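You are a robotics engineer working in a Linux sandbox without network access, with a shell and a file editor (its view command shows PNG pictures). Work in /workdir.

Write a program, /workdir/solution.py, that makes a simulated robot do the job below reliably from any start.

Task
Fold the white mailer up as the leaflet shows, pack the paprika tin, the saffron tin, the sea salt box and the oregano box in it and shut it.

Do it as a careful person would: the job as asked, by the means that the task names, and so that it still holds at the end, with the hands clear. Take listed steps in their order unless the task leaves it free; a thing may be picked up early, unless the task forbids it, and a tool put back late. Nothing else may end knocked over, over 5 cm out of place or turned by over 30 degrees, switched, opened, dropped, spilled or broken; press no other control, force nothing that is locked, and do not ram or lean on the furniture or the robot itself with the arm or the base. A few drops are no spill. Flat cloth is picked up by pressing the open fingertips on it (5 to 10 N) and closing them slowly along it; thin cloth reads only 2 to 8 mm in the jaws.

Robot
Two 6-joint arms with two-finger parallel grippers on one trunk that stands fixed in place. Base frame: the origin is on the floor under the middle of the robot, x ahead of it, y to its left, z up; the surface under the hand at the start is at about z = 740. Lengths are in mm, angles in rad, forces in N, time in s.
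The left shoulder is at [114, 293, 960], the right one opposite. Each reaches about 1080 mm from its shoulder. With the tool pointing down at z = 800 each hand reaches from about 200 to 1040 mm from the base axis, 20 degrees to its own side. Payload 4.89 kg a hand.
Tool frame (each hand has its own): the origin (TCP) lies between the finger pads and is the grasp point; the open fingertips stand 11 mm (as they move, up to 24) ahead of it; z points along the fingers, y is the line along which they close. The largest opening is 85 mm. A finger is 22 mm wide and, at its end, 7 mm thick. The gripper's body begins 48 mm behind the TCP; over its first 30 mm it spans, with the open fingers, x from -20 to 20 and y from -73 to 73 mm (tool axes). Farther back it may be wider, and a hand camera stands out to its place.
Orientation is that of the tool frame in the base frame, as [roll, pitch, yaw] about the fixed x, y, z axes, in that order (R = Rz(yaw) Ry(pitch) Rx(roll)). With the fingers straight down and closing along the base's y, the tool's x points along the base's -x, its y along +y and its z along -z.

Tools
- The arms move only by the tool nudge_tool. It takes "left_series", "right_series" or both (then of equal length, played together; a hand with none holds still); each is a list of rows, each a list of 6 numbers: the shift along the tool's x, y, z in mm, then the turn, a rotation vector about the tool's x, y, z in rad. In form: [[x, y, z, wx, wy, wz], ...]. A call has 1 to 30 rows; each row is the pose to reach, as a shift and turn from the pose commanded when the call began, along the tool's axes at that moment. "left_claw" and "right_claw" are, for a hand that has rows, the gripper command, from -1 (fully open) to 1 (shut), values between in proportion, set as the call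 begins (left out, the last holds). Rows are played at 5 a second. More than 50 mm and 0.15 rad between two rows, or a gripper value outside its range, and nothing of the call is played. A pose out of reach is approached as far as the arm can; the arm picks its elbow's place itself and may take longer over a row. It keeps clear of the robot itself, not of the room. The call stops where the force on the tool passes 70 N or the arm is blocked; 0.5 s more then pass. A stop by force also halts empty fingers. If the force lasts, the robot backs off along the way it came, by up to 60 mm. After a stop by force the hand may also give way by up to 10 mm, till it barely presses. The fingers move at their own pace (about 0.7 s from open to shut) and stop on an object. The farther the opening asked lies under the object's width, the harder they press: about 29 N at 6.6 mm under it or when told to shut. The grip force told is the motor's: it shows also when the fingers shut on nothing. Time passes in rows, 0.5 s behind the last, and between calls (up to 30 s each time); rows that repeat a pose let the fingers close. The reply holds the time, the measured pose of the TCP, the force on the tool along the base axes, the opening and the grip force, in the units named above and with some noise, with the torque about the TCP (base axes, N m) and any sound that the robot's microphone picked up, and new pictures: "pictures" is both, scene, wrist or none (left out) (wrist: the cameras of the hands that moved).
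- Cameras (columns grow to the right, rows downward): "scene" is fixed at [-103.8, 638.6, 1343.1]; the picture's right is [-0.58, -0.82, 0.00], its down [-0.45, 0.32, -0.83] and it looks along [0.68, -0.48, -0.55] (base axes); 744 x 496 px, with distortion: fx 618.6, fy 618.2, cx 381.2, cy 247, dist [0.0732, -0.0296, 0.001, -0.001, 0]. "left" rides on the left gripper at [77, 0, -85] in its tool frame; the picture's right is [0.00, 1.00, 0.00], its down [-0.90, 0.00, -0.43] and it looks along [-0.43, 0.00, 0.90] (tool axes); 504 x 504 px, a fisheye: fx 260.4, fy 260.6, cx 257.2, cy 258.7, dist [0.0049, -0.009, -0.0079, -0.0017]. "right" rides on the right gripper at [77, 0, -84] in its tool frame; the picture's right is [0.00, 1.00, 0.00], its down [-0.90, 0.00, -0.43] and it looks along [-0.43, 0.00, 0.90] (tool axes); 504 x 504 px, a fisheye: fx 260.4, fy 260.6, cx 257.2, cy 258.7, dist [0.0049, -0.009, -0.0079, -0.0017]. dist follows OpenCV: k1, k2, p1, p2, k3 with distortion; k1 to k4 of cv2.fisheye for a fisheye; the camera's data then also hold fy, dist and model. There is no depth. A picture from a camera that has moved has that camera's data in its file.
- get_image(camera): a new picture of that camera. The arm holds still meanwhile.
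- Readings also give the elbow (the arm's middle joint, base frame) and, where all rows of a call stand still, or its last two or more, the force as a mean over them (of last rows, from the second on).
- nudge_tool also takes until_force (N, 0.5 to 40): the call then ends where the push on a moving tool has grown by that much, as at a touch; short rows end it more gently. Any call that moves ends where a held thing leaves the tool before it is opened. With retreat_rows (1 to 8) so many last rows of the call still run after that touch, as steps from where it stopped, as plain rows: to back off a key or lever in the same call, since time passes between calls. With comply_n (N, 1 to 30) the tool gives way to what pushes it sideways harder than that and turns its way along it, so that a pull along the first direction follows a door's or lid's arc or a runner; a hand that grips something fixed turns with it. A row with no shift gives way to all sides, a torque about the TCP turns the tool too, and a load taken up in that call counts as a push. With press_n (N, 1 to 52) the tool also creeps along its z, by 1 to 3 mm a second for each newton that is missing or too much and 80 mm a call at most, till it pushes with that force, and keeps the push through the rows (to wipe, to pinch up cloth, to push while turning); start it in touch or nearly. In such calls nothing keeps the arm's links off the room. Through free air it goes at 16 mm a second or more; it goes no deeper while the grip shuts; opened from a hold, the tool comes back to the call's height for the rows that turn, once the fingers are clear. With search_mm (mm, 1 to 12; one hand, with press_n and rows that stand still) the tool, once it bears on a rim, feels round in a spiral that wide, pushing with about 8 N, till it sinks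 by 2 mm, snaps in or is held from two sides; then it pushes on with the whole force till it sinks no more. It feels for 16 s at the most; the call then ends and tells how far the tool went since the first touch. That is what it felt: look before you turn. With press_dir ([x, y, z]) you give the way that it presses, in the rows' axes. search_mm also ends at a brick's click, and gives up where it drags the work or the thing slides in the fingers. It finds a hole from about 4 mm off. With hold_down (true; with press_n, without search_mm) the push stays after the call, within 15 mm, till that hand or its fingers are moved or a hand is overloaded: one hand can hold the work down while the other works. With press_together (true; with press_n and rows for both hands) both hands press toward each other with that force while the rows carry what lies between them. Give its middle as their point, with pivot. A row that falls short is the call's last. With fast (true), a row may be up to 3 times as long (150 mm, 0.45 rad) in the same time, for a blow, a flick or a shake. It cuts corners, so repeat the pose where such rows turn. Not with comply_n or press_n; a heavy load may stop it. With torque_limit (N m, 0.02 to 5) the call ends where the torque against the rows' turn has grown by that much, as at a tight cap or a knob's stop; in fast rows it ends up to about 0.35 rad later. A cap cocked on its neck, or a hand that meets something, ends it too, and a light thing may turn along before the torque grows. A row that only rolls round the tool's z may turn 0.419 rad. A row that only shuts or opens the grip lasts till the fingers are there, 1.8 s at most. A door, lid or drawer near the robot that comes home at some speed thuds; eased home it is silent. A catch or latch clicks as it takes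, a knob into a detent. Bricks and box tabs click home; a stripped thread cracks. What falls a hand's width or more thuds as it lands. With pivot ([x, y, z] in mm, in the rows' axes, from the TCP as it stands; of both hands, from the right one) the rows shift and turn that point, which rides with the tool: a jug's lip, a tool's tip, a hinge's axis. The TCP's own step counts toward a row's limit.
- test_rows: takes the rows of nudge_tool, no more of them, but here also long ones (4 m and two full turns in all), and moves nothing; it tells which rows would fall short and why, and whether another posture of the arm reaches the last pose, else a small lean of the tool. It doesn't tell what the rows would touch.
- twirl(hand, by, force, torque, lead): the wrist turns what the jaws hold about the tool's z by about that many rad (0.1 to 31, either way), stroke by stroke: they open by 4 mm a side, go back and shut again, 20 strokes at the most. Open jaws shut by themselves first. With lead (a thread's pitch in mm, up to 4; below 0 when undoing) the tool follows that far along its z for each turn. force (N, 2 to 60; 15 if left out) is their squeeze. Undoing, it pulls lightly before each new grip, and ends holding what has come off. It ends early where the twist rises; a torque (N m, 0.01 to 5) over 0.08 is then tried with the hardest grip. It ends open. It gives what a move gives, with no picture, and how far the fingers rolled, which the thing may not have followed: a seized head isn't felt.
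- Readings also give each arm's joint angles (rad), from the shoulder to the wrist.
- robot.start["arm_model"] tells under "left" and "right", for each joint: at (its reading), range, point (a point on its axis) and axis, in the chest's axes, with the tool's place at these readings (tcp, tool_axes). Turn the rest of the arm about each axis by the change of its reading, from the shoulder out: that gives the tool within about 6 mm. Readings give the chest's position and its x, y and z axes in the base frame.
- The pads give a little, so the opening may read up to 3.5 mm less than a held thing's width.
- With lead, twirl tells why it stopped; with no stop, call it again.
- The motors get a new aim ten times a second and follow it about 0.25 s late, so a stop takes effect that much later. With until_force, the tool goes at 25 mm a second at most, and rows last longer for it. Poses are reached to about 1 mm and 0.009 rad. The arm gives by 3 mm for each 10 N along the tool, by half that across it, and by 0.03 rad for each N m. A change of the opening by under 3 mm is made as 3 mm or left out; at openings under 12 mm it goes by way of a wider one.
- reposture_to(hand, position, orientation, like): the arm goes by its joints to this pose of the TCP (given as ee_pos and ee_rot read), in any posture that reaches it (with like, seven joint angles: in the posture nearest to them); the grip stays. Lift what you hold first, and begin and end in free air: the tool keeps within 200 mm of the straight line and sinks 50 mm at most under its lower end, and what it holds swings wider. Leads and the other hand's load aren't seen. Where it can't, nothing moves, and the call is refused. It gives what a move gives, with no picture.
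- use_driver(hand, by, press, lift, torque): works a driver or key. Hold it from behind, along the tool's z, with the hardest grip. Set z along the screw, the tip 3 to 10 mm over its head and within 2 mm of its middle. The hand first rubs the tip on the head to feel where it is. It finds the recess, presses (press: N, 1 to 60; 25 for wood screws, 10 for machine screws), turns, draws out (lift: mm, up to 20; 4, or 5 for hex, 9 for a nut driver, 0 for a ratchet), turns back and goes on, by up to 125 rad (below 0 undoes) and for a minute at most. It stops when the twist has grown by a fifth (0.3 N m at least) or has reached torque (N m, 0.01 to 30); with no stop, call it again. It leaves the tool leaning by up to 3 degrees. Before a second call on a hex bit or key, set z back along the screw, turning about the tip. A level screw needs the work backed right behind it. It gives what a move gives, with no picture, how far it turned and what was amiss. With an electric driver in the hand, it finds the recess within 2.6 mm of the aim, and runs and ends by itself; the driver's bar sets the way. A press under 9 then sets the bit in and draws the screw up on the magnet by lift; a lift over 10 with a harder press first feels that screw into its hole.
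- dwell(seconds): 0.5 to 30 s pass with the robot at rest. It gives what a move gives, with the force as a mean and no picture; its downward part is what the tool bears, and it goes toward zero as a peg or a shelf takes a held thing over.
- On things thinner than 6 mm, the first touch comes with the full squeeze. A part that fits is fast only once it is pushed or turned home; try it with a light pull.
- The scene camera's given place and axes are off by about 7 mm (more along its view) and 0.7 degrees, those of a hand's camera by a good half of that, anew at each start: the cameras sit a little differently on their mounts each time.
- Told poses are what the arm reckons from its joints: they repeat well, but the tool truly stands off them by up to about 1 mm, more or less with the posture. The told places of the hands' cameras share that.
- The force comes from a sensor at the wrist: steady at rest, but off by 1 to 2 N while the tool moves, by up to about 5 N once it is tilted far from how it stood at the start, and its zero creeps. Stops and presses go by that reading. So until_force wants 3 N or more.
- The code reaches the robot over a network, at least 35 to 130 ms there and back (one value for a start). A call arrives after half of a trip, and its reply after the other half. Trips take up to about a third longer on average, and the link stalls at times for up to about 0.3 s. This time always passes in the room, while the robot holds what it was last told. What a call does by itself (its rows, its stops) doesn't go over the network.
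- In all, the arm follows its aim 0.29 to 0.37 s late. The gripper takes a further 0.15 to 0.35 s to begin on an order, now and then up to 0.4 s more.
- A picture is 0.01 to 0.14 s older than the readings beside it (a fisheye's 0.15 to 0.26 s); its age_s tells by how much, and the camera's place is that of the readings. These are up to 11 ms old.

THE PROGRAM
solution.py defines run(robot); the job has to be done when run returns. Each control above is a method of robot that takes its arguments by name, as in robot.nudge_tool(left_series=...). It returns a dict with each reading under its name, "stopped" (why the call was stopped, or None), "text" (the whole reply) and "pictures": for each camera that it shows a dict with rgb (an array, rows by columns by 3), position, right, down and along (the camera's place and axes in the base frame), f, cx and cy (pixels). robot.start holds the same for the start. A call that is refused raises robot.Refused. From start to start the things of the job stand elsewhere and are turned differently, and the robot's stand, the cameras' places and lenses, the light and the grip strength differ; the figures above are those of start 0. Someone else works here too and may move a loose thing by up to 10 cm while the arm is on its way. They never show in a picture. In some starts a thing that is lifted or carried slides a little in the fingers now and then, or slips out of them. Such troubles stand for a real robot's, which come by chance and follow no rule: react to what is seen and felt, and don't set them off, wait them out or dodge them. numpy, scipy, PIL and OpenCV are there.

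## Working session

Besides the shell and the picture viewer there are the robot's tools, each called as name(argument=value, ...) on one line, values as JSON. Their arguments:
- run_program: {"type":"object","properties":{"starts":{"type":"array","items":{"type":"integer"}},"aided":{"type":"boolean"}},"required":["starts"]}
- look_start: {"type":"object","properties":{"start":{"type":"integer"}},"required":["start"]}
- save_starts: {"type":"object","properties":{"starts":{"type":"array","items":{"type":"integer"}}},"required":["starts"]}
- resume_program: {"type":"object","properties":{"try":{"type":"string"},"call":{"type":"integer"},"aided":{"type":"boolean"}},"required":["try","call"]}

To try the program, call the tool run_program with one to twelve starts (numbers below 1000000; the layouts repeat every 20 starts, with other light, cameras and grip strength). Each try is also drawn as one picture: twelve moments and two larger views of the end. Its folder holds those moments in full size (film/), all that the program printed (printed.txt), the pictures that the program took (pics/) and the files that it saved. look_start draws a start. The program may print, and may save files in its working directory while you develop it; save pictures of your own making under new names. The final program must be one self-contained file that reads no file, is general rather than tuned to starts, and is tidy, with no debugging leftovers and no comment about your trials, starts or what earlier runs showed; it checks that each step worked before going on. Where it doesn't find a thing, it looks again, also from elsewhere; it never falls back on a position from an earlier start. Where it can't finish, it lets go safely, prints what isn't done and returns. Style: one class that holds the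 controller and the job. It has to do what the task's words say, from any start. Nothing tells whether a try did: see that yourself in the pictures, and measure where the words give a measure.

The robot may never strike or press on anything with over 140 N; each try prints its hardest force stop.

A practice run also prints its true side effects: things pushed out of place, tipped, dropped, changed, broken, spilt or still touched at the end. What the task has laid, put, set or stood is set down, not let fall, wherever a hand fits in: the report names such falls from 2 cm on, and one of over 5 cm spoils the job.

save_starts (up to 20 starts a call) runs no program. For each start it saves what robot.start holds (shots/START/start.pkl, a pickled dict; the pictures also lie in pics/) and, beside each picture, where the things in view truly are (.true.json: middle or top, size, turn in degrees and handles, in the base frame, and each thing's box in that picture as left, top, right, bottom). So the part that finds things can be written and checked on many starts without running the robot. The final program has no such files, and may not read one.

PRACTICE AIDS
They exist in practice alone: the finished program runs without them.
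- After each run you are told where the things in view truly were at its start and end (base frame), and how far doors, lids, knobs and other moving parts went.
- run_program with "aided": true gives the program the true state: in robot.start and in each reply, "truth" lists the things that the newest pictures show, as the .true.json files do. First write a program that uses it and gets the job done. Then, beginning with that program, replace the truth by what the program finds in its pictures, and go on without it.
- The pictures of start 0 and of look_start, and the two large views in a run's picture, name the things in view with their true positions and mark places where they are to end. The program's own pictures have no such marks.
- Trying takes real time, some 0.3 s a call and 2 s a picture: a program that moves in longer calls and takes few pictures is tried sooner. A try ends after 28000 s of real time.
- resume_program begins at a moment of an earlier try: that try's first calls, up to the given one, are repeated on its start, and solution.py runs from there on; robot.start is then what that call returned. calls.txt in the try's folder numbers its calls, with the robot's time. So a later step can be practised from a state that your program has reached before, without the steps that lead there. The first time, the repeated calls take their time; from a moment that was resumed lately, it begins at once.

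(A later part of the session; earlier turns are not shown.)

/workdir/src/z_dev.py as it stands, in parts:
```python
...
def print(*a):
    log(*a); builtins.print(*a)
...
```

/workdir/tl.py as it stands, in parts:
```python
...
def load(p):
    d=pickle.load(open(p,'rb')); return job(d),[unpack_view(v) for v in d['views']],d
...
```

run_program(starts=[1,3], aided=true)

```text
start 1: the program ran to its end; ended at 116 s after 69 calls; force stops 0; side effects: none; picture: runs/056_start1/film.png
truly, at the start (base frame, mm): white mailer middle [505.0, 11.0, 741.0], turned -162.0 degrees; paprika tin middle [454.0, 182.0, 749.0], turned 133.0 degrees; white mailer inside top [507.0, 7.0, 743.0], turned -162.0 degrees; saffron tin middle [396.0, -352.0, 748.0], turned 56.0 degrees; sea salt box middle [549.0, -394.0, 749.0], turned 104.0 degrees; oregano box middle [587.0, 233.0, 749.0], turned -4.0 degrees; white mailer left front ear middle [583.0, 118.0, 741.0], turned to -0.0 degrees (shut 90.0, open 0.0); white mailer left inner wall middle [670.0, 66.0, 741.0], turned to -0.0 degrees (shut 90.0, open 0.0); white mailer left wall top middle [643.0, 57.0, 741.0], turned to -0.0 degrees (shut 90.0, open 0.0); white mailer left outer wall middle [615.0, 47.0, 741.0], turned to -0.0 degrees (shut 90.0, open 0.0); white mailer tuck flap middle [577.0, -204.0, 741.0], turned to -0.0 degrees (shut 90.0, open 0.0); white mailer front wall middle [481.0, 85.0, 741.0], turned to 0.0 degrees (shut 90.0, open 0.0); white mailer left back ear middle [631.0, -28.0, 741.0], turned to 0.0 degrees (shut 90.0, open 0.0); white mailer lid middle [554.0, -136.0, 741.0], turned to -0.0 degrees (shut 90.0, open 0.0); white mailer left lid wing middle [645.0, -106.0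, 741.0], turned to 0.0 degrees (shut 90.0, open 0.0); mailer leaflet middle [898.0, -110.0, 873.0], turned -87.0 degrees
truly, at the end (base frame, mm): white mailer middle [518.0, 18.0, 742.0], turned -137.0 degrees; paprika tin middle [400.0, 243.0, 749.0], turned -180.0 degrees; white mailer inside top [521.0, 15.0, 743.0], turned -137.0 degrees; saffron tin middle [396.0, -352.0, 748.0], turned 56.0 degrees; sea salt box middle [549.0, -394.0, 749.0], turned 104.0 degrees; oregano box middle [624.0, 268.0, 749.0], turned -1.0 degrees; white mailer left front ear middle [545.0, 147.0, 742.0], turned to 0.1 degrees (shut 90.0, open 0.0); white mailer right lid wing middle [553.0, -161.0, 742.0], turned to 0.9 degrees (shut 90.0, open 0.0); white mailer right back ear middle [492.0, -111.0, 742.0], turned to 1.3 degrees (shut 90.0, open 0.0); white mailer front wall middle [466.0, 75.0, 742.0], turned to 0.2 degrees (shut 90.0, open 0.0); white mailer left outer wall middle [603.0, 96.0, 742.0], turned to 0.1 degrees (shut 90.0, open 0.0); white mailer left wall top middle [625.0, 116.0, 742.0], turned to -0.0 degrees (shut 90.0, open 0.0); white mailer lid middle [623.0, -96.0, 742.0], turned to 0.0 degrees (shut 90.0, open 0.0); white mailer back wall middle [571.0, -39.0, 742.0], turned to -0.0 degrees (shut 90.0, open 0.0); white mailer right outer wall middle [434.0, -60.0, 742.0], turned to 0.1 degrees (shut 90.0, open 0.0); white mailer left inner wall middle [646.0, 136.0, 742.0], turned to -0.0 degrees (shut 90.0, open 0.0)
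truly, parts that move: white mailer left front ear turns from 90 (shut) to 0 (open) degrees: -0 at the start, -0 to 0.1 on the way, 0.1 at the end; white mailer left inner wall turns from 90 (shut) to 0 (open) degrees: -0 at the start, -0 to -0 on the way, -0 at the end; white mailer left wall top turns from 90 (shut) to 0 (open) degrees: -0 at the start, -0 to -0 on the way, -0 at the end; white mailer left outer wall turns from 90 (shut) to 0 (open) degrees: -0 at the start, -0 to 0.1 on the way, 0.1 at the end; white mailer tuck flap turns from 90 (shut) to 0 (open) degrees: -0 at the start, -0 to 0.3 on the way, 0.3 at the end; white mailer front wall turns from 90 (shut) to 0 (open) degrees: 0 at the start, 0 to 0.2 on the way, 0.2 at the end; white mailer left back ear turns from 90 (shut) to 0 (open) degrees: 0 at the start, 0 to 0.4 on the way, 0.4 at the end; white mailer lid turns from 90 (shut) to 0 (open) degrees: -0 at the start, -0 to -0 on the way, 0 at the end
=survey:18 53 make_room q=0.02 box=0,520,-0 ERR[17.7  1.9 47.2]
56 make_room q=0.03 box=0,520,-0 ERR[17.9  1.9 47.1]
59 make_room q=0.03 box=0,520,-0 ERR[17.9  1.9 47.1]
62 make_room q=0.03 box=0,520,-0 ERR[17.8  1.9 47.2]
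FAILED 62 the mailer was lost from sight
{'LFe': 0, 'Rw': 1, 'RBe': 1, 'F': 0, 'Lo': 0, 'Lt': 0, 'lid': 0, 'B': 0, 'Ro': 0, 'Li': 0}

start 3: the program ran to its end; ended at 62 s after 43 calls; force stops 1, the hardest at 70 N; side effects: none; picture: runs/056_start3/film.png
truly, at the start (base frame, mm): white mailer middle [526.0, -101.0, 741.0], turned 52.0 degrees; paprika tin middle [316.0, 283.0, 749.0], turned 40.0 degrees; white mailer inside top [522.0, -98.0, 743.0], turned 52.0 degrees; saffron tin middle [347.0, -370.0, 748.0], turned -82.0 degrees; sea salt box middle [472.0, -383.0, 749.0], turned 75.0 degrees; oregano box middle [538.0, 238.0, 749.0], turned -67.0 degrees; white mailer left front ear middle [521.0, -233.0, 741.0], turned to -0.0 degrees (shut 90.0, open 0.0); white mailer left wall top middle [437.0, -216.0, 741.0], turned to -0.0 degrees (shut 90.0, open 0.0); white mailer left inner wall middle [419.0, -239.0, 741.0], turned to -0.0 degrees (shut 90.0, open 0.0); white mailer left outer wall middle [455.0, -192.0, 741.0], turned to -0.0 degrees (shut 90.0, open 0.0); white mailer front wall middle [587.0, -148.0, 741.0], turned to 0.0 degrees (shut 90.0, open 0.0); white mailer right inner wall middle [632.0, 37.0, 741.0], turned to -0.0 degrees (shut 90.0, open 0.0); white mailer right wall top middle [614.0, 14.0, 741.0], turned to -0.0 degrees (shut 90.0, open 0.0); white mailer right back ear middle [530.0, 31.0, 741.0], turned to 0.0 degrees (shut 90.0, open 0.0); white mailer left back ear middle [399.0, -139.0, 741.0], turned to 0.0 degrees (shut 90.0, open 0.0); white mailer right lid wing middle [461.0, 70.0, 741.0], turned to 0.0 degrees (shut 90.0, open 0.0)
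truly, at the end (base frame, mm): white mailer middle [526.0, -101.0, 741.0], turned 52.0 degrees; paprika tin middle [316.0, 283.0, 749.0], turned 40.0 degrees; white mailer inside top [522.0, -98.0, 743.0], turned 52.0 degrees; saffron tin middle [347.0, -370.0, 748.0], turned -82.0 degrees; sea salt box middle [472.0, -383.0, 749.0], turned 75.0 degrees; oregano box middle [565.0, 263.0, 749.0], turned -5.0 degrees; white mailer right outer wall middle [596.0, -10.0, 741.0], turned to -0.0 degrees (shut 90.0, open 0.0); white mailer right wall top middle [614.0, 14.0, 741.0], turned to -0.0 degrees (shut 90.0, open 0.0); white mailer right front ear middle [652.0, -63.0, 741.0], turned to -0.0 degrees (shut 90.0, open 0.0); white mailer right back ear middle [530.0, 31.0, 741.0], turned to 0.0 degrees (shut 90.0, open 0.0); white mailer front wall middle [587.0, -148.0, 741.0], turned to 0.0 degrees (shut 90.0, open 0.0); white mailer back wall middle [464.0, -53.0, 741.0], turned to -0.0 degrees (shut 90.0, open 0.0); white mailer right inner wall middle [632.0, 37.0, 741.0], turned to -0.0 degrees (shut 90.0, open 0.0); white mailer right lid wing middle [461.0, 70.0, 741.0], turned to 0.0 degrees (shut 90.0, open 0.0); white mailer lid middle [403.0, -7.0, 741.0], turned to -0.0 degrees (shut 90.0, open 0.0); mailer leaflet middle [833.0, -3.0, 873.0], turned -90.0 degrees
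truly, parts that move: white mailer left front ear turns from 90 (shut) to 0 (open) degrees: -0 at the start, -0 to -0 on the way, -0 at the end; white mailer left wall top turns from 90 (shut) to 0 (open) degrees: -0 at the start, -0 to -0 on the way, -0 at the end; white mailer left inner wall turns from 90 (shut) to 0 (open) degrees: -0 at the start, -0 to -0 on the way, -0 at the end; white mailer left outer wall turns from 90 (shut) to 0 (open) degrees: -0 at the start, -0 to -0 on the way, -0 at the end; white mailer front wall turns from 90 (shut) to 0 (open) degrees: 0 at the start, 0 to 0 on the way, 0 at the end; white mailer right inner wall turns from 90 (shut) to 0 (open) degrees: -0 at the start, -0 to -0 on the way, -0 at the end; white mailer right wall top turns from 90 (shut) to 0 (open) degrees: -0 at the start, -0 to -0 on the way, -0 at the end; white mailer right back ear turns from 90 (shut) to 0 (open) degrees: 0 at the start, 0 to 0 on the way, 0 at the end
=survey:18 19 make_room/park/stand_by right hand out of reach, approached as far as the arm can: row 16 (row 16: joint 3 at its end (1 is at the shoulder); short by 14.0 mm and 0.087 rad)
19 make_room/park/stand_by OFF right 62.7 [120. -36. 252.] [-1.  0. -0.]
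26 make_room/park/carry STOP stopped in row 12 (left hand): the held thing left the tool; the commanded pose is now the measured 
29 make_room/park/find/overview right hand out of reach, approached as far as the arm can: row 1 (row 1: joint 6 at its end (1 is at the shoulder); short by 5.0 mm and 0.052 rad)
29 make_room/park/find/overview OFF left 218.9 [314. 190.  83.] [ 0.  0. -0.]
29 make_room/park/find/overview OFF right 254.2 [111. -33. 252.] [ 0. -0.  0.]
32 make_room/overview OFF left 218.4 [340. 140.  83.] [ 0.  0. -0.]
32 make_room/overview OFF right 199.6 [ 70. -15. 287.] [-0. -0. -1.]
35 make_room/slide right hand out of reach, approached as far as the arm can: row 1 (row 1: joint 6 at its end (1 is at the shoulder); short by 15.0 mm and 0.122 rad)
35 make_room/slide OFF left 300.4 [319. 138.  70.] [-0. -0.  0.]
35 make_room/slide OFF right 193.2 [ 70. -14. 287.] [-0. -0. -0.]
FAILED 36 the arm was stopped: stopped in row 4 (left hand): the force on the tool passed its limit at 70 N (the readings are from after the stop); the commanded pose is now the measured one
{'Ri': 0, 'Rw': 0, 'RBe': 0, 'Rt': 0, 'Ro': 0, 'RFe': 0, 'F': 0, 'B': 0, 'lid': 0, 'Lo': 0}
```

```bash
cd /workdir; cat runs/056_start1/log.txt | cut -c1-150; sed -n 36,53p runs/056_start1/calls.txt | tr '\n' ';'; python3 - <<'EOF'
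import pickle,numpy as np
d=pickle.load(open('shots/0/start.pkl','rb')); m=d['arm_model']['left']
print(m.keys() if isinstance(m,dict) else len(m))
for k,v in m.items():
    if isinstance(v,list) and isinstance(v[0],dict):
        for j in v: print(j)
    else: print(k,v)
print(d['text'][:600]); print(d.keys())
EOF
cat geo.py | head -40
```

```text
== survey call 18 t=16 real=31
25 make_room/park pick oregano box True [-233.  587.   -3.] 39.1
36 make_room/park pick paprika tin True [-182.  454.  -47.] 40.1
43 make_room q=1.00 box=-11,506,-72
53 make_room q=0.02 box=0,520,-0 ERR[17.7  1.9 47.2]
56 make_room q=0.03 box=0,520,-0 ERR[17.9  1.9 47.1]
59 make_room q=0.03 box=0,520,-0 ERR[17.9  1.9 47.1]
62 make_room q=0.03 box=0,520,-0 ERR[17.8  1.9 47.2]
FAILED 62 the mailer was lost from sight
{'LFe': 0, 'Rw': 1, 'RBe': 1, 'F': 0, 'Lo': 0, 'Lt': 0, 'lid': 0, 'B': 0, 'Ro': 0, 'Li': 0}
36 56.6 s nudge_tool;37 59.1 s nudge_tool;38 61.1 s nudge_tool;39 62.9 s nudge_tool;40 64.8 s nudge_tool;41 68.7 s nudge_tool;42 68.7 s get_image;43 68.8 s get_image;44 73.1 s nudge_tool;45 74.8 s nudge_tool;46 77.5 s nudge_tool;47 80.0 s nudge_tool;48 86.7 s nudge_tool;49 88.6 s nudge_tool;50 90.5 s nudge_tool;51 94.8 s nudge_tool;52 94.8 s get_image;53 94.9 s get_image;dict_keys(['at', 'range', 'point', 'axis', 'slides', 'tcp', 'tool_axes'])
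at [-0.39968, -0.16424, 0.0, 2.09736, 1.93348, 1.57045, -0.39846]
range [[-2.96706, 2.96706], [-1.65806, 1.95477], [0.0, 0.0], [0.03491, 2.86234], [-1.15192, 4.76475], [-2.96706, 2.96706], [-3.05433, 3.05433]]
point [[60.0, 420.0, 0.0], [113.7, 292.9, 0.0], [113.7, 292.9, 0.0], [-1.3, 386.5, 419.3], [336.4, 529.1, 280.3], [385.8, 412.2, 280.3], [477.9, 451.0, 180.4]]
axis [[0.0, 0.0, -1.0], [-0.3891, 0.9212, 0.0], [0.0, 0.0, 0.0], [-0.3891, 0.9212, 0.0], [0.3891, -0.9212, 0.0], [0.9212, 0.3891, 0.0003], [-0.0004, 0.0001, 1.0]]
slides [False, False, False, False, False, False, False]
tcp [478.0, 451.0, 38.3]
tool_axes [[-1.0, -0.0013, -0.0004], [-0.0013, 1.0, -0.0001], [0.0004, -0.0001, -1.0]]
time_s: 0.0
left_ee_pos: [478.0, 451.1, 998.4]
left_ee_rot: [3.142, 0.0, -3.14]
left_force: [0.0, 0.0, 0.0]
left_wrist_torque: [0.0, 0.0, 0.0]
left_width: 85.1
left_grip_force: 0.1
left_joint angles: [-0.4, -0.164, 0.0, 2.098, 1.934, 1.571, -0.398]
left_elbow: [-1.0, 387.4, 1379.0]
right_ee_pos: [559.9, -22.4, 1075.9]
right_ee_rot: [3.141, 0.0, -3.142]
right_force: [0.0, 0.0, 0.0]
right_wrist_torque: [0.0, 0.0, 0.0]
right_width: 85.1
right_grip_force: 0.1
right_joint angles: [0.461, 0.323, 0.0, 1.363, 1.688, 1.571, 0.459]
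right_elbow: [178.1, -353.7, 1363.0]
chest position: [0.1, -0.1, 960.0]

dict_keys(['stopped', 'text', 'time_s', 'left_ee_pos', 'left_ee_rot', 'left_force', 'left_wrist_torque', 'left_width', 'left_grip_force', 'left_joint angles', 'left_elbow', 'right_ee_pos', 'right_ee_rot', 'right_force', 'right_wrist_torque', 'right_width', 'right_grip_force', 'right_joint angles', 'right_elbow', 'chest position', 'chest axes', 'pictures', 'arm_model'])
from dev import *
def boxpts(x,y,s,st=5):
    g=[np.linspace(a,b,max(2,int(abs(b-a)/st)+1)) for a,b in (x,y,s)]
    P=np.stack(np.meshgrid(*g,indexing='ij'),-1); m=np.ones(P.shape[:3],bool); m[1:-1,1:-1,1:-1]=False
    return P[m]*[1,1,-1]
def grip(w):
    """named point clouds, tool axes, origin between the fingertips"""
    o={}; k=tiplen(w)-tiplen(0)   # negative when open
    for sg,n in ((1,'+'),(-1,'-')):
        f=lambda a,b:(sg*(w/2+a),sg*(w/2+b))
        o['pad'+n]=np.vstack([boxpts((-11,11),f(0,7),(0,8),2),boxpts((-11,11),f(0,14),(8,37.5),2.5)])
        o['fol'+n]=np.vstack([boxpts((-13.5,13.5),f(8,20),(30,42),3),boxpts((-13.5,13.5),f(8,30),(42,52),3),boxpts((-19.5,19.5),f(2,14),(47,60),3)])
        a=np.array([w/2+24,47.]); b=np.array([56+11*w/85,92+k]); 
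        o['cpl'+n]=np.vstack([boxpts((-13.5,13.5),(sg*(p[0]-6),sg*(p[0]+6)),(p[1]-4,p[1]+6),4) for p in np.linspace(a,b,7)]+[boxpts((-13.5,13.5),(sg*30,sg*b[0]),(b[1],b[1]+12))])
    o['palm']=boxpts((-20,20),(-30,30),(72+k,110+k))
    t=np.linspace(0,2*np.pi,32)
    o['body']=np.array([[38*np.cos(a),38*np.sin(a),-z] for a in t for z in np.arange(110+k,170,6)])
    o['wrist']=np.array([[46*np.cos(a),46*np.sin(a),-z] for a in t for z in np.arange(170+k,320,8)])
    o['cam']=boxpts((38,97),(-22,22),(96+k,139+k)); o['blk']=boxpts((-55,-30),(-25,25),(94+k,144+k))
    return o
def mir(p): return [(-u,v) for u,v in p]
ear=[(85,54.3),(128,54.3),(132.6,58.5),(132.6,86.9),(107.5,101.2),(85,102.5)]
POLY={None:[(-88.3,-51.5),(88.3,-51.5),(88.3,51.5),(-88.3,51.5)],'F':[(-86,-51.5),(-86,-104.7),(86,-104.7),(86,-51.5)],'B':[(-86,51.5),(-86,104.6),(86,104.6),(86,51.5)],
'lid':[(-78,104.6),(-78,204.2),(78,204.2),(78,104.6)],'tuck':[(-72.7,204.2),(-72.7,234),(-67.5,246.5),(-55,251.7),(55,251.7),(67.5,246.5),(72.7,234),(72.7,204.2)],
'Ro':[(88.3,-53.1),(141.2,-53.1),(141.2,53.1),(88.3,53.1)],'Rt':[(141.2,-51),(148,-49),(148,49),(141.2,51)],
'Ri':[(148,-49),(199.6,-46.1),(199.6,-9.5),(202.3,-9.5),(202.3,9.5),(199.6,9.5),(199.6,46.1),(148,49)],'RBe':ear,'RFe':[(u,-v) for u,v in ear],
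'Rw':[(77,107),(100,117.5),(113,132),(121.2,150),(121.2,182.5),(77,197.7)]}
for k in list(POLY):
    if k and k[0]=='R': POLY['L'+k[1:]]=mir(POLY[k])
def inside(poly,q):
    a=poly; b=np.roll(poly,-1,0); y=q[:,1:2]
    c=((a[:,1]>y)!=(b[:,1]>y))&(q[:,:1]<(b[:,0]-a[:,0])*(y-a[:,1])/(b[:,1]-a[:,1]+1e-12)+a[:,0])
    return c.sum(1)%2==1
def dist(P,n,A):
    Q,t=panel(n,A); q=(P-t)@Q; poly=np.array(POLY[n],float); a=poly; b=np.roll(poly,-1,0); e=b-a
    d=q[:,None,:2]-a; k=np.clip((d*e).sum(-1)/(e*e).sum(-1),0,1); dd=np.linalg.norm(d-k[...,None]*e,axis=-1).min(1)
    dd[inside(poly,q)]=0; h=np.abs(q[:,2]-1.35)-1.35
    return np.where(dd>0,np.hypot(dd,np.maximum(h,0)),h)
def clear(p,R,w,A,skip=(),lim=8):
    out=[]
```

```bash
cd /workdir && ls && wc -l src/*.py && cat src/a_head.py src/b_move.py
```

```text
blob.py
cam.py
dev.py
fit0.py
geo.py
lib.py
mk.sh
mk2.sh
mont.py
pics
runs
shots
solution.py
src
start0
t1.py
t2.py
t3.py
t4.py
t5.py
t6.py
t7.py
t8.py
tl.py
v
  211 src/a_head.py
  142 src/b_move.py
  259 src/c_see.py
   96 src/d_survey.py
  184 src/e_things.py
  250 src/f_fold.py
  172 src/g_shut.py
   32 src/h_work.py
   95 src/z_dev.py
 1441 total
"""Folds a roll-end mailer from its flat blank, packs four things in it and shuts it.

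Lengths are in mm and angles in degrees. Two frames are used, both with z = 0 on the table top:
  table frame: u to the robot's right, v ahead of it;
  box frame:   origin in the middle of the mailer's floor, u along its front wall, v toward its lid.
A pose is (point between the fingertips, tool axes as columns). A hand is named by the sign of u on its side.
"""
import re

import cv2
import numpy as np
from scipy.ndimage import distance_transform_edt, map_coordinates
from scipy.optimize import least_squares
from scipy.spatial.transform import Rotation

LEFT, RIGHT = -1, 1
HANDS = (LEFT, RIGHT)
NAME = {LEFT: 'left', RIGHT: 'right'}
TABLE_Z = 740.0
TABLE = np.zeros(3)                 # a frame is given as (u, v, turn) in the table frame
UP = np.array([0.0, 0.0, 1.0])
CARD = 2.7                          # thickness of the board; creases turn about its middle
GRIP_HEIGHT = 8.0                   # of the fingertips over the underside of a thing that they take
PALE = np.array([-0.5, 0.5, 0.5], np.float32)   # a mix of r, g, b that sets white board, also in shade, off from wood
MAP_STEP = 4.0
MAP = np.stack(np.meshgrid(np.arange(-640, 640, MAP_STEP), np.arange(120, 1120, MAP_STEP), indexing='ij'), -1)

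# name: length, width, height, and its place in the box (u, layer), in packing order
THINGS = {
    'paprika tin': (64, 40, 19, -26, 0),
    'saffron tin': (52, 36, 17, 29, 0),
    'sea salt box': (62, 40, 19, 29, 1),
    'oregano box': (64, 40, 18, -26, 1),
}


def blank_panels():
    """name: (parent, point on the crease, outward direction, convex outline), all in the flat blank."""
    panels = {
        'floor': (None, None, None, [(-88.3, -51.5), (88.3, -51.5), (88.3, 51.5), (-88.3, 51.5)]),
        'front': ('floor', (0, -51.5), (0, -1), [(-85, -51.5), (-85, -104.7), (85, -104.7), (85, -51.5)]),
        'back': ('floor', (0, 51.5), (0, 1), [(-85, 51.5), (-85, 104.6), (85, 104.6), (85, 51.5)]),
        'lid': ('back', (0, 104.6), (0, 1), [(-77, 104.6), (-77, 204.2), (77, 204.2), (77, 104.6)]),
        'flap': ('lid', (0, 204.2), (0, 1), [(-72.7, 204.2), (-72.7, 234), (-67.5, 246.5), (-55, 251.7),
                                             (55, 251.7), (67.5, 246.5), (72.7, 234), (72.7, 204.2)]),
    }
    ear = [(85, 54.3), (128, 54.3), (132.6, 58.5), (132.6, 86.9), (107.5, 101.2), (85, 102.5)]
    for s in HANDS:
        for name, parent, outline in (
                ('outer', 'floor', [(88.3, -53.1), (141.2, -53.1), (141.2, 53.1), (88.3, 53.1)]),
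                ('top', ('outer', s), [(141.2, -51), (148, -49), (148, 49), (141.2, 51)]),
                ('inner', ('top', s), [(148, -49), (199.6, -46.1), (199.6, 46.1), (148, 49)]),
                ('back ear', 'back', ear),
                ('front ear', 'front', [(u, -v) for u, v in ear]),
                ('wing', 'lid', [(77, 107), (100, 117.5), (113, 132), (121.2, 150), (121.2, 182.5), (77, 197.7)])):
            panels[name, s] = (parent, (s * outline[0][0], 0), (s, 0), [(s * u, v) for u, v in outline])
    return panels


PANELS = blank_panels()
FLAT = {name: 0.0 for name in PANELS}
BALANCE = np.array([0.0, 48.0, 0.0])    # the flat blank's centre of mass


def sin(a):
    return np.sin(np.radians(a))


def cos(a):
    return np.cos(np.radians(a))


def vec(*xyz):
    return np.array(xyz, float)


def unit(a):
    return a / np.linalg.norm(a, axis=-1, keepdims=True)


def wrap(a, period=360):
    return (a + period / 2) % period - period / 2


def steps(a, b, size):
    """Evenly spaced values from just after a up to b."""
    return np.linspace(a, b, int(abs(b - a) / size) + 2)[1:]


def turn(axis, a):
    k = np.array([[0, -axis[2], axis[1]], [axis[2], 0, -axis[0]], [-axis[1], axis[0], 0]], float)
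    return np.eye(3) + sin(a) * k + (1 - cos(a)) * k @ k


def axes(z, y):
    """Tool axes with the fingers along z, closing along y."""
    z, y = vec(*z), vec(*y)
    return np.column_stack([np.cross(y, z), y, z])


def down(spin=0.0, lean_u=0.0, lean_v=0.0):
    """Fingers down and camera toward -v, spun about the vertical, then the wrist leant toward +u and +v."""
    return turn((0, 1, 0), lean_u) @ turn((1, 0, 0), -lean_v) @ turn(UP, spin) @ axes(-UP, (-1, 0, 0))


def to_table(frame, points):
    return np.asarray(points, float) @ turn(UP, frame[2]).T + (frame[0], frame[1], 0)


def from_table(frame, points):
    return (np.asarray(points, float) - (frame[0], frame[1], 0)) @ turn(UP, frame[2])


def fold(angles):
    """name: (rotation, shift) that takes each panel from the flat blank to its place at these crease angles."""
    placed = {'floor': (np.eye(3), np.zeros(3))}
    for name, (parent, point, out, _) in PANELS.items():
        if parent:
            rot, shift = placed[parent]
            own, pivot = turn((out[1], -out[0], 0), angles.get(name, 0)), vec(*point, CARD / 2)
            placed[name] = rot @ own, shift + rot @ (pivot - own @ pivot)
    return placed


def on_panel(name, angles, point, tool=np.eye(3)):
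    """A pose given in the flat blank, carried along with a panel."""
    rot, shift = fold(angles)[name]
    return rot @ vec(*point) + shift, rot @ tool


def finger_reach(width):
    """How far the fingertips stand ahead of the TCP at this opening."""
    return np.sqrt(57.5 ** 2 - (width / 2 - 5.7) ** 2) - 33.1


def hand_balls(tip, tool, width):
    """Balls that enclose a hand at this pose: their middles and radii. The first 13 are the gripper's."""
    w, balls = width / 2, [(0, 0, -90, 36)]
    for s in HANDS:
        balls += [(0, s * (w + 6), z, 15) for z in (-5, -17, -29)]
        balls += [(0, s * (w + 15), -47, 22), (0, s * (w / 2 + 42), -70, 22), (0, s * 55, -92, 24)]
    balls = np.array(balls + [(75, 0, -118, 40)] + [(0, 0, z, 58) for z in range(-130, -320, -30)])
    return tip + balls[:, :3] @ tool.T, balls[:, 3]


def rim_points():
    """Points along all panels' outlines in the flat blank: their panels' numbers, places and directions."""
    rims = []
    for number, (name, (_, _, _, outline)) in enumerate(PANELS.items()):
        for a, b in zip(outline, outline[1:] + outline[:1]):
            a, b = vec(*a, 0), vec(*b, 0)
            for k in np.linspace(0, 1, int(np.linalg.norm(b - a) / 4) + 1)[1:-1]:
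                p = a + (b - a) * k
                if not (name == 'front' and abs(p[0]) < 13 or name[0] == 'inner' and abs(p[1]) < 12):   # notch, tab
                    rims.append((number, p, unit(b - a)))
    return tuple(map(np.array, zip(*rims)))


def panel_planes(outline):
    """The planes that bound a panel: their outward normals, their offsets, and which are white (faces and creases)."""
    corners = np.c_[outline, np.zeros(len(outline))]
    normals = unit(np.cross(np.roll(corners, -1, 0) - corners, UP))
    normals *= np.sign(((corners - corners.mean(0)) * normals).sum(1))[:, None]
    beyond = (corners + np.roll(corners, -1, 0) + normals)[:, :2] / 2
    creases = [any(cv2.pointPolygonTest(np.float32(other[3]), tuple(point), False) > 0 for other in PANELS.values())
               for point in beyond]
    return np.vstack([UP, -UP, normals]), np.r_[CARD, 0, (normals * corners).sum(1)], np.r_[True, True, creases]


RIM_PANEL, RIM_POINT, RIM_ALONG = rim_points()
PLANES = [panel_planes(panel[3]) for panel in PANELS.values()]


def place_rims(angles, numbers, flat):
    rots, shifts = map(np.array, zip(*fold(angles).values()))
    return np.einsum('nij,nj->ni', rots[numbers], flat) + shifts[numbers]


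def cell(points):
    """The map's cells under these points, as an index."""
    index = np.round((np.asarray(points)[..., :2] - MAP[0, 0]) / MAP_STEP).astype(int)
    index = np.clip(index, 0, np.array(MAP.shape[:2]) - 1)
    return index[..., 0], index[..., 1]


def blobs(mask):
    """The convex outlines of a mask's patches, in cells, the largest first."""
    outlines = cv2.findContours(mask.astype(np.uint8), cv2.RETR_EXTERNAL, cv2.CHAIN_APPROX_SIMPLE)[0]
    return sorted((cv2.convexHull(outline) for outline in outlines), key=cv2.contourArea, reverse=True)


def patch(frame, half_u, half_v):
    """The map's cells that a rectangle covers."""
    local = (MAP - frame[:2]) @ turn(UP, frame[2])[:2, :2]
    return (abs(local[..., 0]) <= half_u) & (abs(local[..., 1]) <= half_v)


def overlap(a, size_a, b, size_b):
    """Whether two rectangles overlap, each given by its frame and its size along u and v."""
    first, second = (((float(f[0]), float(f[1])), tuple(map(float, size)), float(f[2])) for f, size in ((a, size_a), (b, size_b)))
    return cv2.rotatedRectangleIntersection(first, second)[0] != cv2.INTERSECT_NONE


def distance_to(mask):
    return distance_transform_edt(~mask) * MAP_STEP if mask.any() else np.full(mask.shape, 1e3)


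class Trouble(Exception):
    """A step did not work."""


class MailerJob:
    def __init__(self, robot):
        self.robot = robot
        self.reply = robot.start
        self.tcp, self.tool, self.width = {}, {}, {}        # as last commanded, in the table frame
        for hand in HANDS:
            self.take_measured(hand)
            self.width[hand] = min(85.0, self.opening(hand))
        self.mount = {hand: np.zeros(6) for hand in HANDS}  # each camera's turn (rad) and shift on its mount
        self.white = {hand: np.full(3, 200.0) for hand in HANDS}
        self.box = TABLE.copy()
        self.angles = dict(FLAT)
        self.loose = set()                                  # the creases that are neither flat nor locked
        self.on_table = self.to_leaflet = None              # maps of the distance to the table's edge and to the leaflet
        self.things = {}                                    # name: (u, v, turn of its long side), table frame
        self.packed = []
        self.laden = None                                   # the hand that holds a thing

    # ------------------------------------------------------------------ readings and moves

    @staticmethod
    def from_base(v, point=False):
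        return vec(-v[1], v[0], v[2] - (TABLE_Z if point else 0))

    def measured(self, hand):
        rot = Rotation.from_euler('xyz', self.reply[NAME[hand] + '_ee_rot']).as_matrix()
        return self.from_base(self.reply[NAME[hand] + '_ee_pos'], True), turn(UP, 90) @ rot

    def take_measured(self, hand):
        self.tcp[hand], self.tool[hand] = self.measured(hand)

    def nudge_box(self, u, v):
        """Notes that the mailer has been pushed along its own axes."""
        self.box = np.r_[to_table(self.box, (u, v, 0))[:2], self.box[2]]

    def opening(self, hand):
        return self.reply[NAME[hand] + '_width']

    def force(self, hand):
        """The force on the tool, in the box frame."""
        force = self.reply.get(NAME[hand] + '_mean force', self.reply[NAME[hand] + '_force'])
        return self.from_base(force) @ turn(UP, self.box[2])

    def tip(self, hand):
        """Where the fingertips are, in the box frame."""
        tcp, tool = self.measured(hand)
        return from_table(self.box, tcp + tool[:, 2] * finger_reach(self.opening(hand)))

    def pose(self, hand, frame=None):
        """The pose last commanded."""
        frame = self.box if frame is None else frame
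        tip = self.tcp[hand] + self.tool[hand][:, 2] * finger_reach(self.width[hand])
        return from_table(frame, tip), turn(UP, -frame[2]) @ self.tool[hand]

    def plan_rows(self, ways, frame, step, rest):
        """TCP poses, as many for each hand, that lead through the hands' ways in even steps."""
        legs = max(len(way) for way in ways.values())
        rows = {hand: [(self.tcp[hand], self.tool[hand])] for hand in ways}
        for i in range(legs):
            goals = {}
            for hand, way in ways.items():
                tip, tool = way[min(i, len(way) - 1)]
                tool = turn(UP, frame[2]) @ tool
                p, r = rows[hand][-1]
                shift = to_table(frame, tip) - tool[:, 2] * finger_reach(self.width[hand]) - p
                goals[hand] = p, r, shift, Rotation.from_matrix(r.T @ tool).as_rotvec()
            n = max(int(max(np.linalg.norm(d) / step, np.linalg.norm(w) / 0.12)) + 1 for _, _, d, w in goals.values())
            for hand, (p, r, d, w) in goals.items():
                rows[hand] += [(p + d * k / n, r @ Rotation.from_rotvec(w * k / n).as_matrix()) for k in range(1, n + 1)]
        return {hand: way[1:] + way[-1:] * rest for hand, way in rows.items()}

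    def play(self, ways, width=None, frame=None, step=30.0, rest=1, carrying=False, **options):
        """Moves the hands along their ways (hand: pose or list of poses). Tells whether a touch or a slip ended it."""
        ways = {hand: way if isinstance(way, list) else [way] for hand, way in ways.items()}
        if width is not None:
            for hand in ways:
                self.width[hand] = width
                options[NAME[hand] + '_claw'] = float(1 - 2 * width / 85)
        rows = self.plan_rows(ways, self.box if frame is None else frame, step, rest)
        done, total = 0, len(next(iter(rows.values())))
        while done < total:
            for hand, way in rows.items():
                p0, r0 = self.tcp[hand], self.tool[hand]
                options[NAME[hand] + '_series'] = [
                    np.r_[r0.T @ (p - p0), Rotation.from_matrix(r0.T @ r).as_rotvec()].tolist() for p, r in way[done:done + 30]]
            try:
                self.reply = self.robot.nudge_tool(**options)
            except self.robot.Refused as refusal:
                raise Trouble(f'a move was refused: {refusal}')
            stop = self.reply['stopped']
            for hand, way in rows.items():
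                self.tcp[hand], self.tool[hand] = way[min(done + 30, total) - 1]
                if stop or 'press_n' in options:
                    self.take_measured(hand)
            if not stop:
                done += 30
            elif 'as much as was asked' in stop or (carrying and 'held thing' in stop):
                return True
            elif 'held thing' in stop and (row := re.search(r'row (\d+)', stop)):
                done += int(row.group(1))       # a panel has sprung out of the fingers, which does no harm
            else:
                raise Trouble(f'the arm was stopped: {stop}')
        return False

    def move(self, hand, way, width=None, **options):
        return self.play({hand: way}, width, **options)

    def shift(self, hand, by, width=None, **options):
        tip, tool = self.pose(hand)
        return self.move(hand, (tip + by, tool), width, **options)

    def grip(self, hand, width, rest=4):
        """Sets the opening; the fingertips keep their depth."""
        self.shift(hand, 0, width, rest=rest)

    def lower(self, hand, depth, force=4.0, step=1.5):
        """Lowers the hand till it touches something, and tells whether it did."""
        return self.shift(hand, -UP * depth, step=step, until_force=force)

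    def press(self, hand, force, rest=6, **options):
        tip, tool = self.pose(hand)
        self.move(hand, (tip, tool), rest=rest, press_n=force, press_dir=(-UP @ tool).tolist(), **options)

    def hold(self, hand, point, tool, force):
        """Keeps the mailer pressed to the table with shut fingers, and has the other hand see that they are in place."""
        point = vec(*point)
        for _ in range(3):
            self.move(hand, [(vec(*point[:2], z), tool) for z in (120, 70)], 0)
            if not self.move(hand, (point + UP * 8, tool), step=5, until_force=8) and self.lower(hand, 16):
                self.press(hand, force, rest=8, hold_down=True)
                self.look([-hand])
                if np.linalg.norm(self.tip(hand)[:2] - point[:2]) < 12:
                    return
            self.release(hand, 90)
            self.look(HANDS)
        raise Trouble('the mailer could not be held down')

    def release(self, hand, height=40):
        """Ends a push straight upward, so that the mailer is not dragged."""
        self.shift(hand, UP * height, step=10, rest=2)
        self.take_measured(hand)
```

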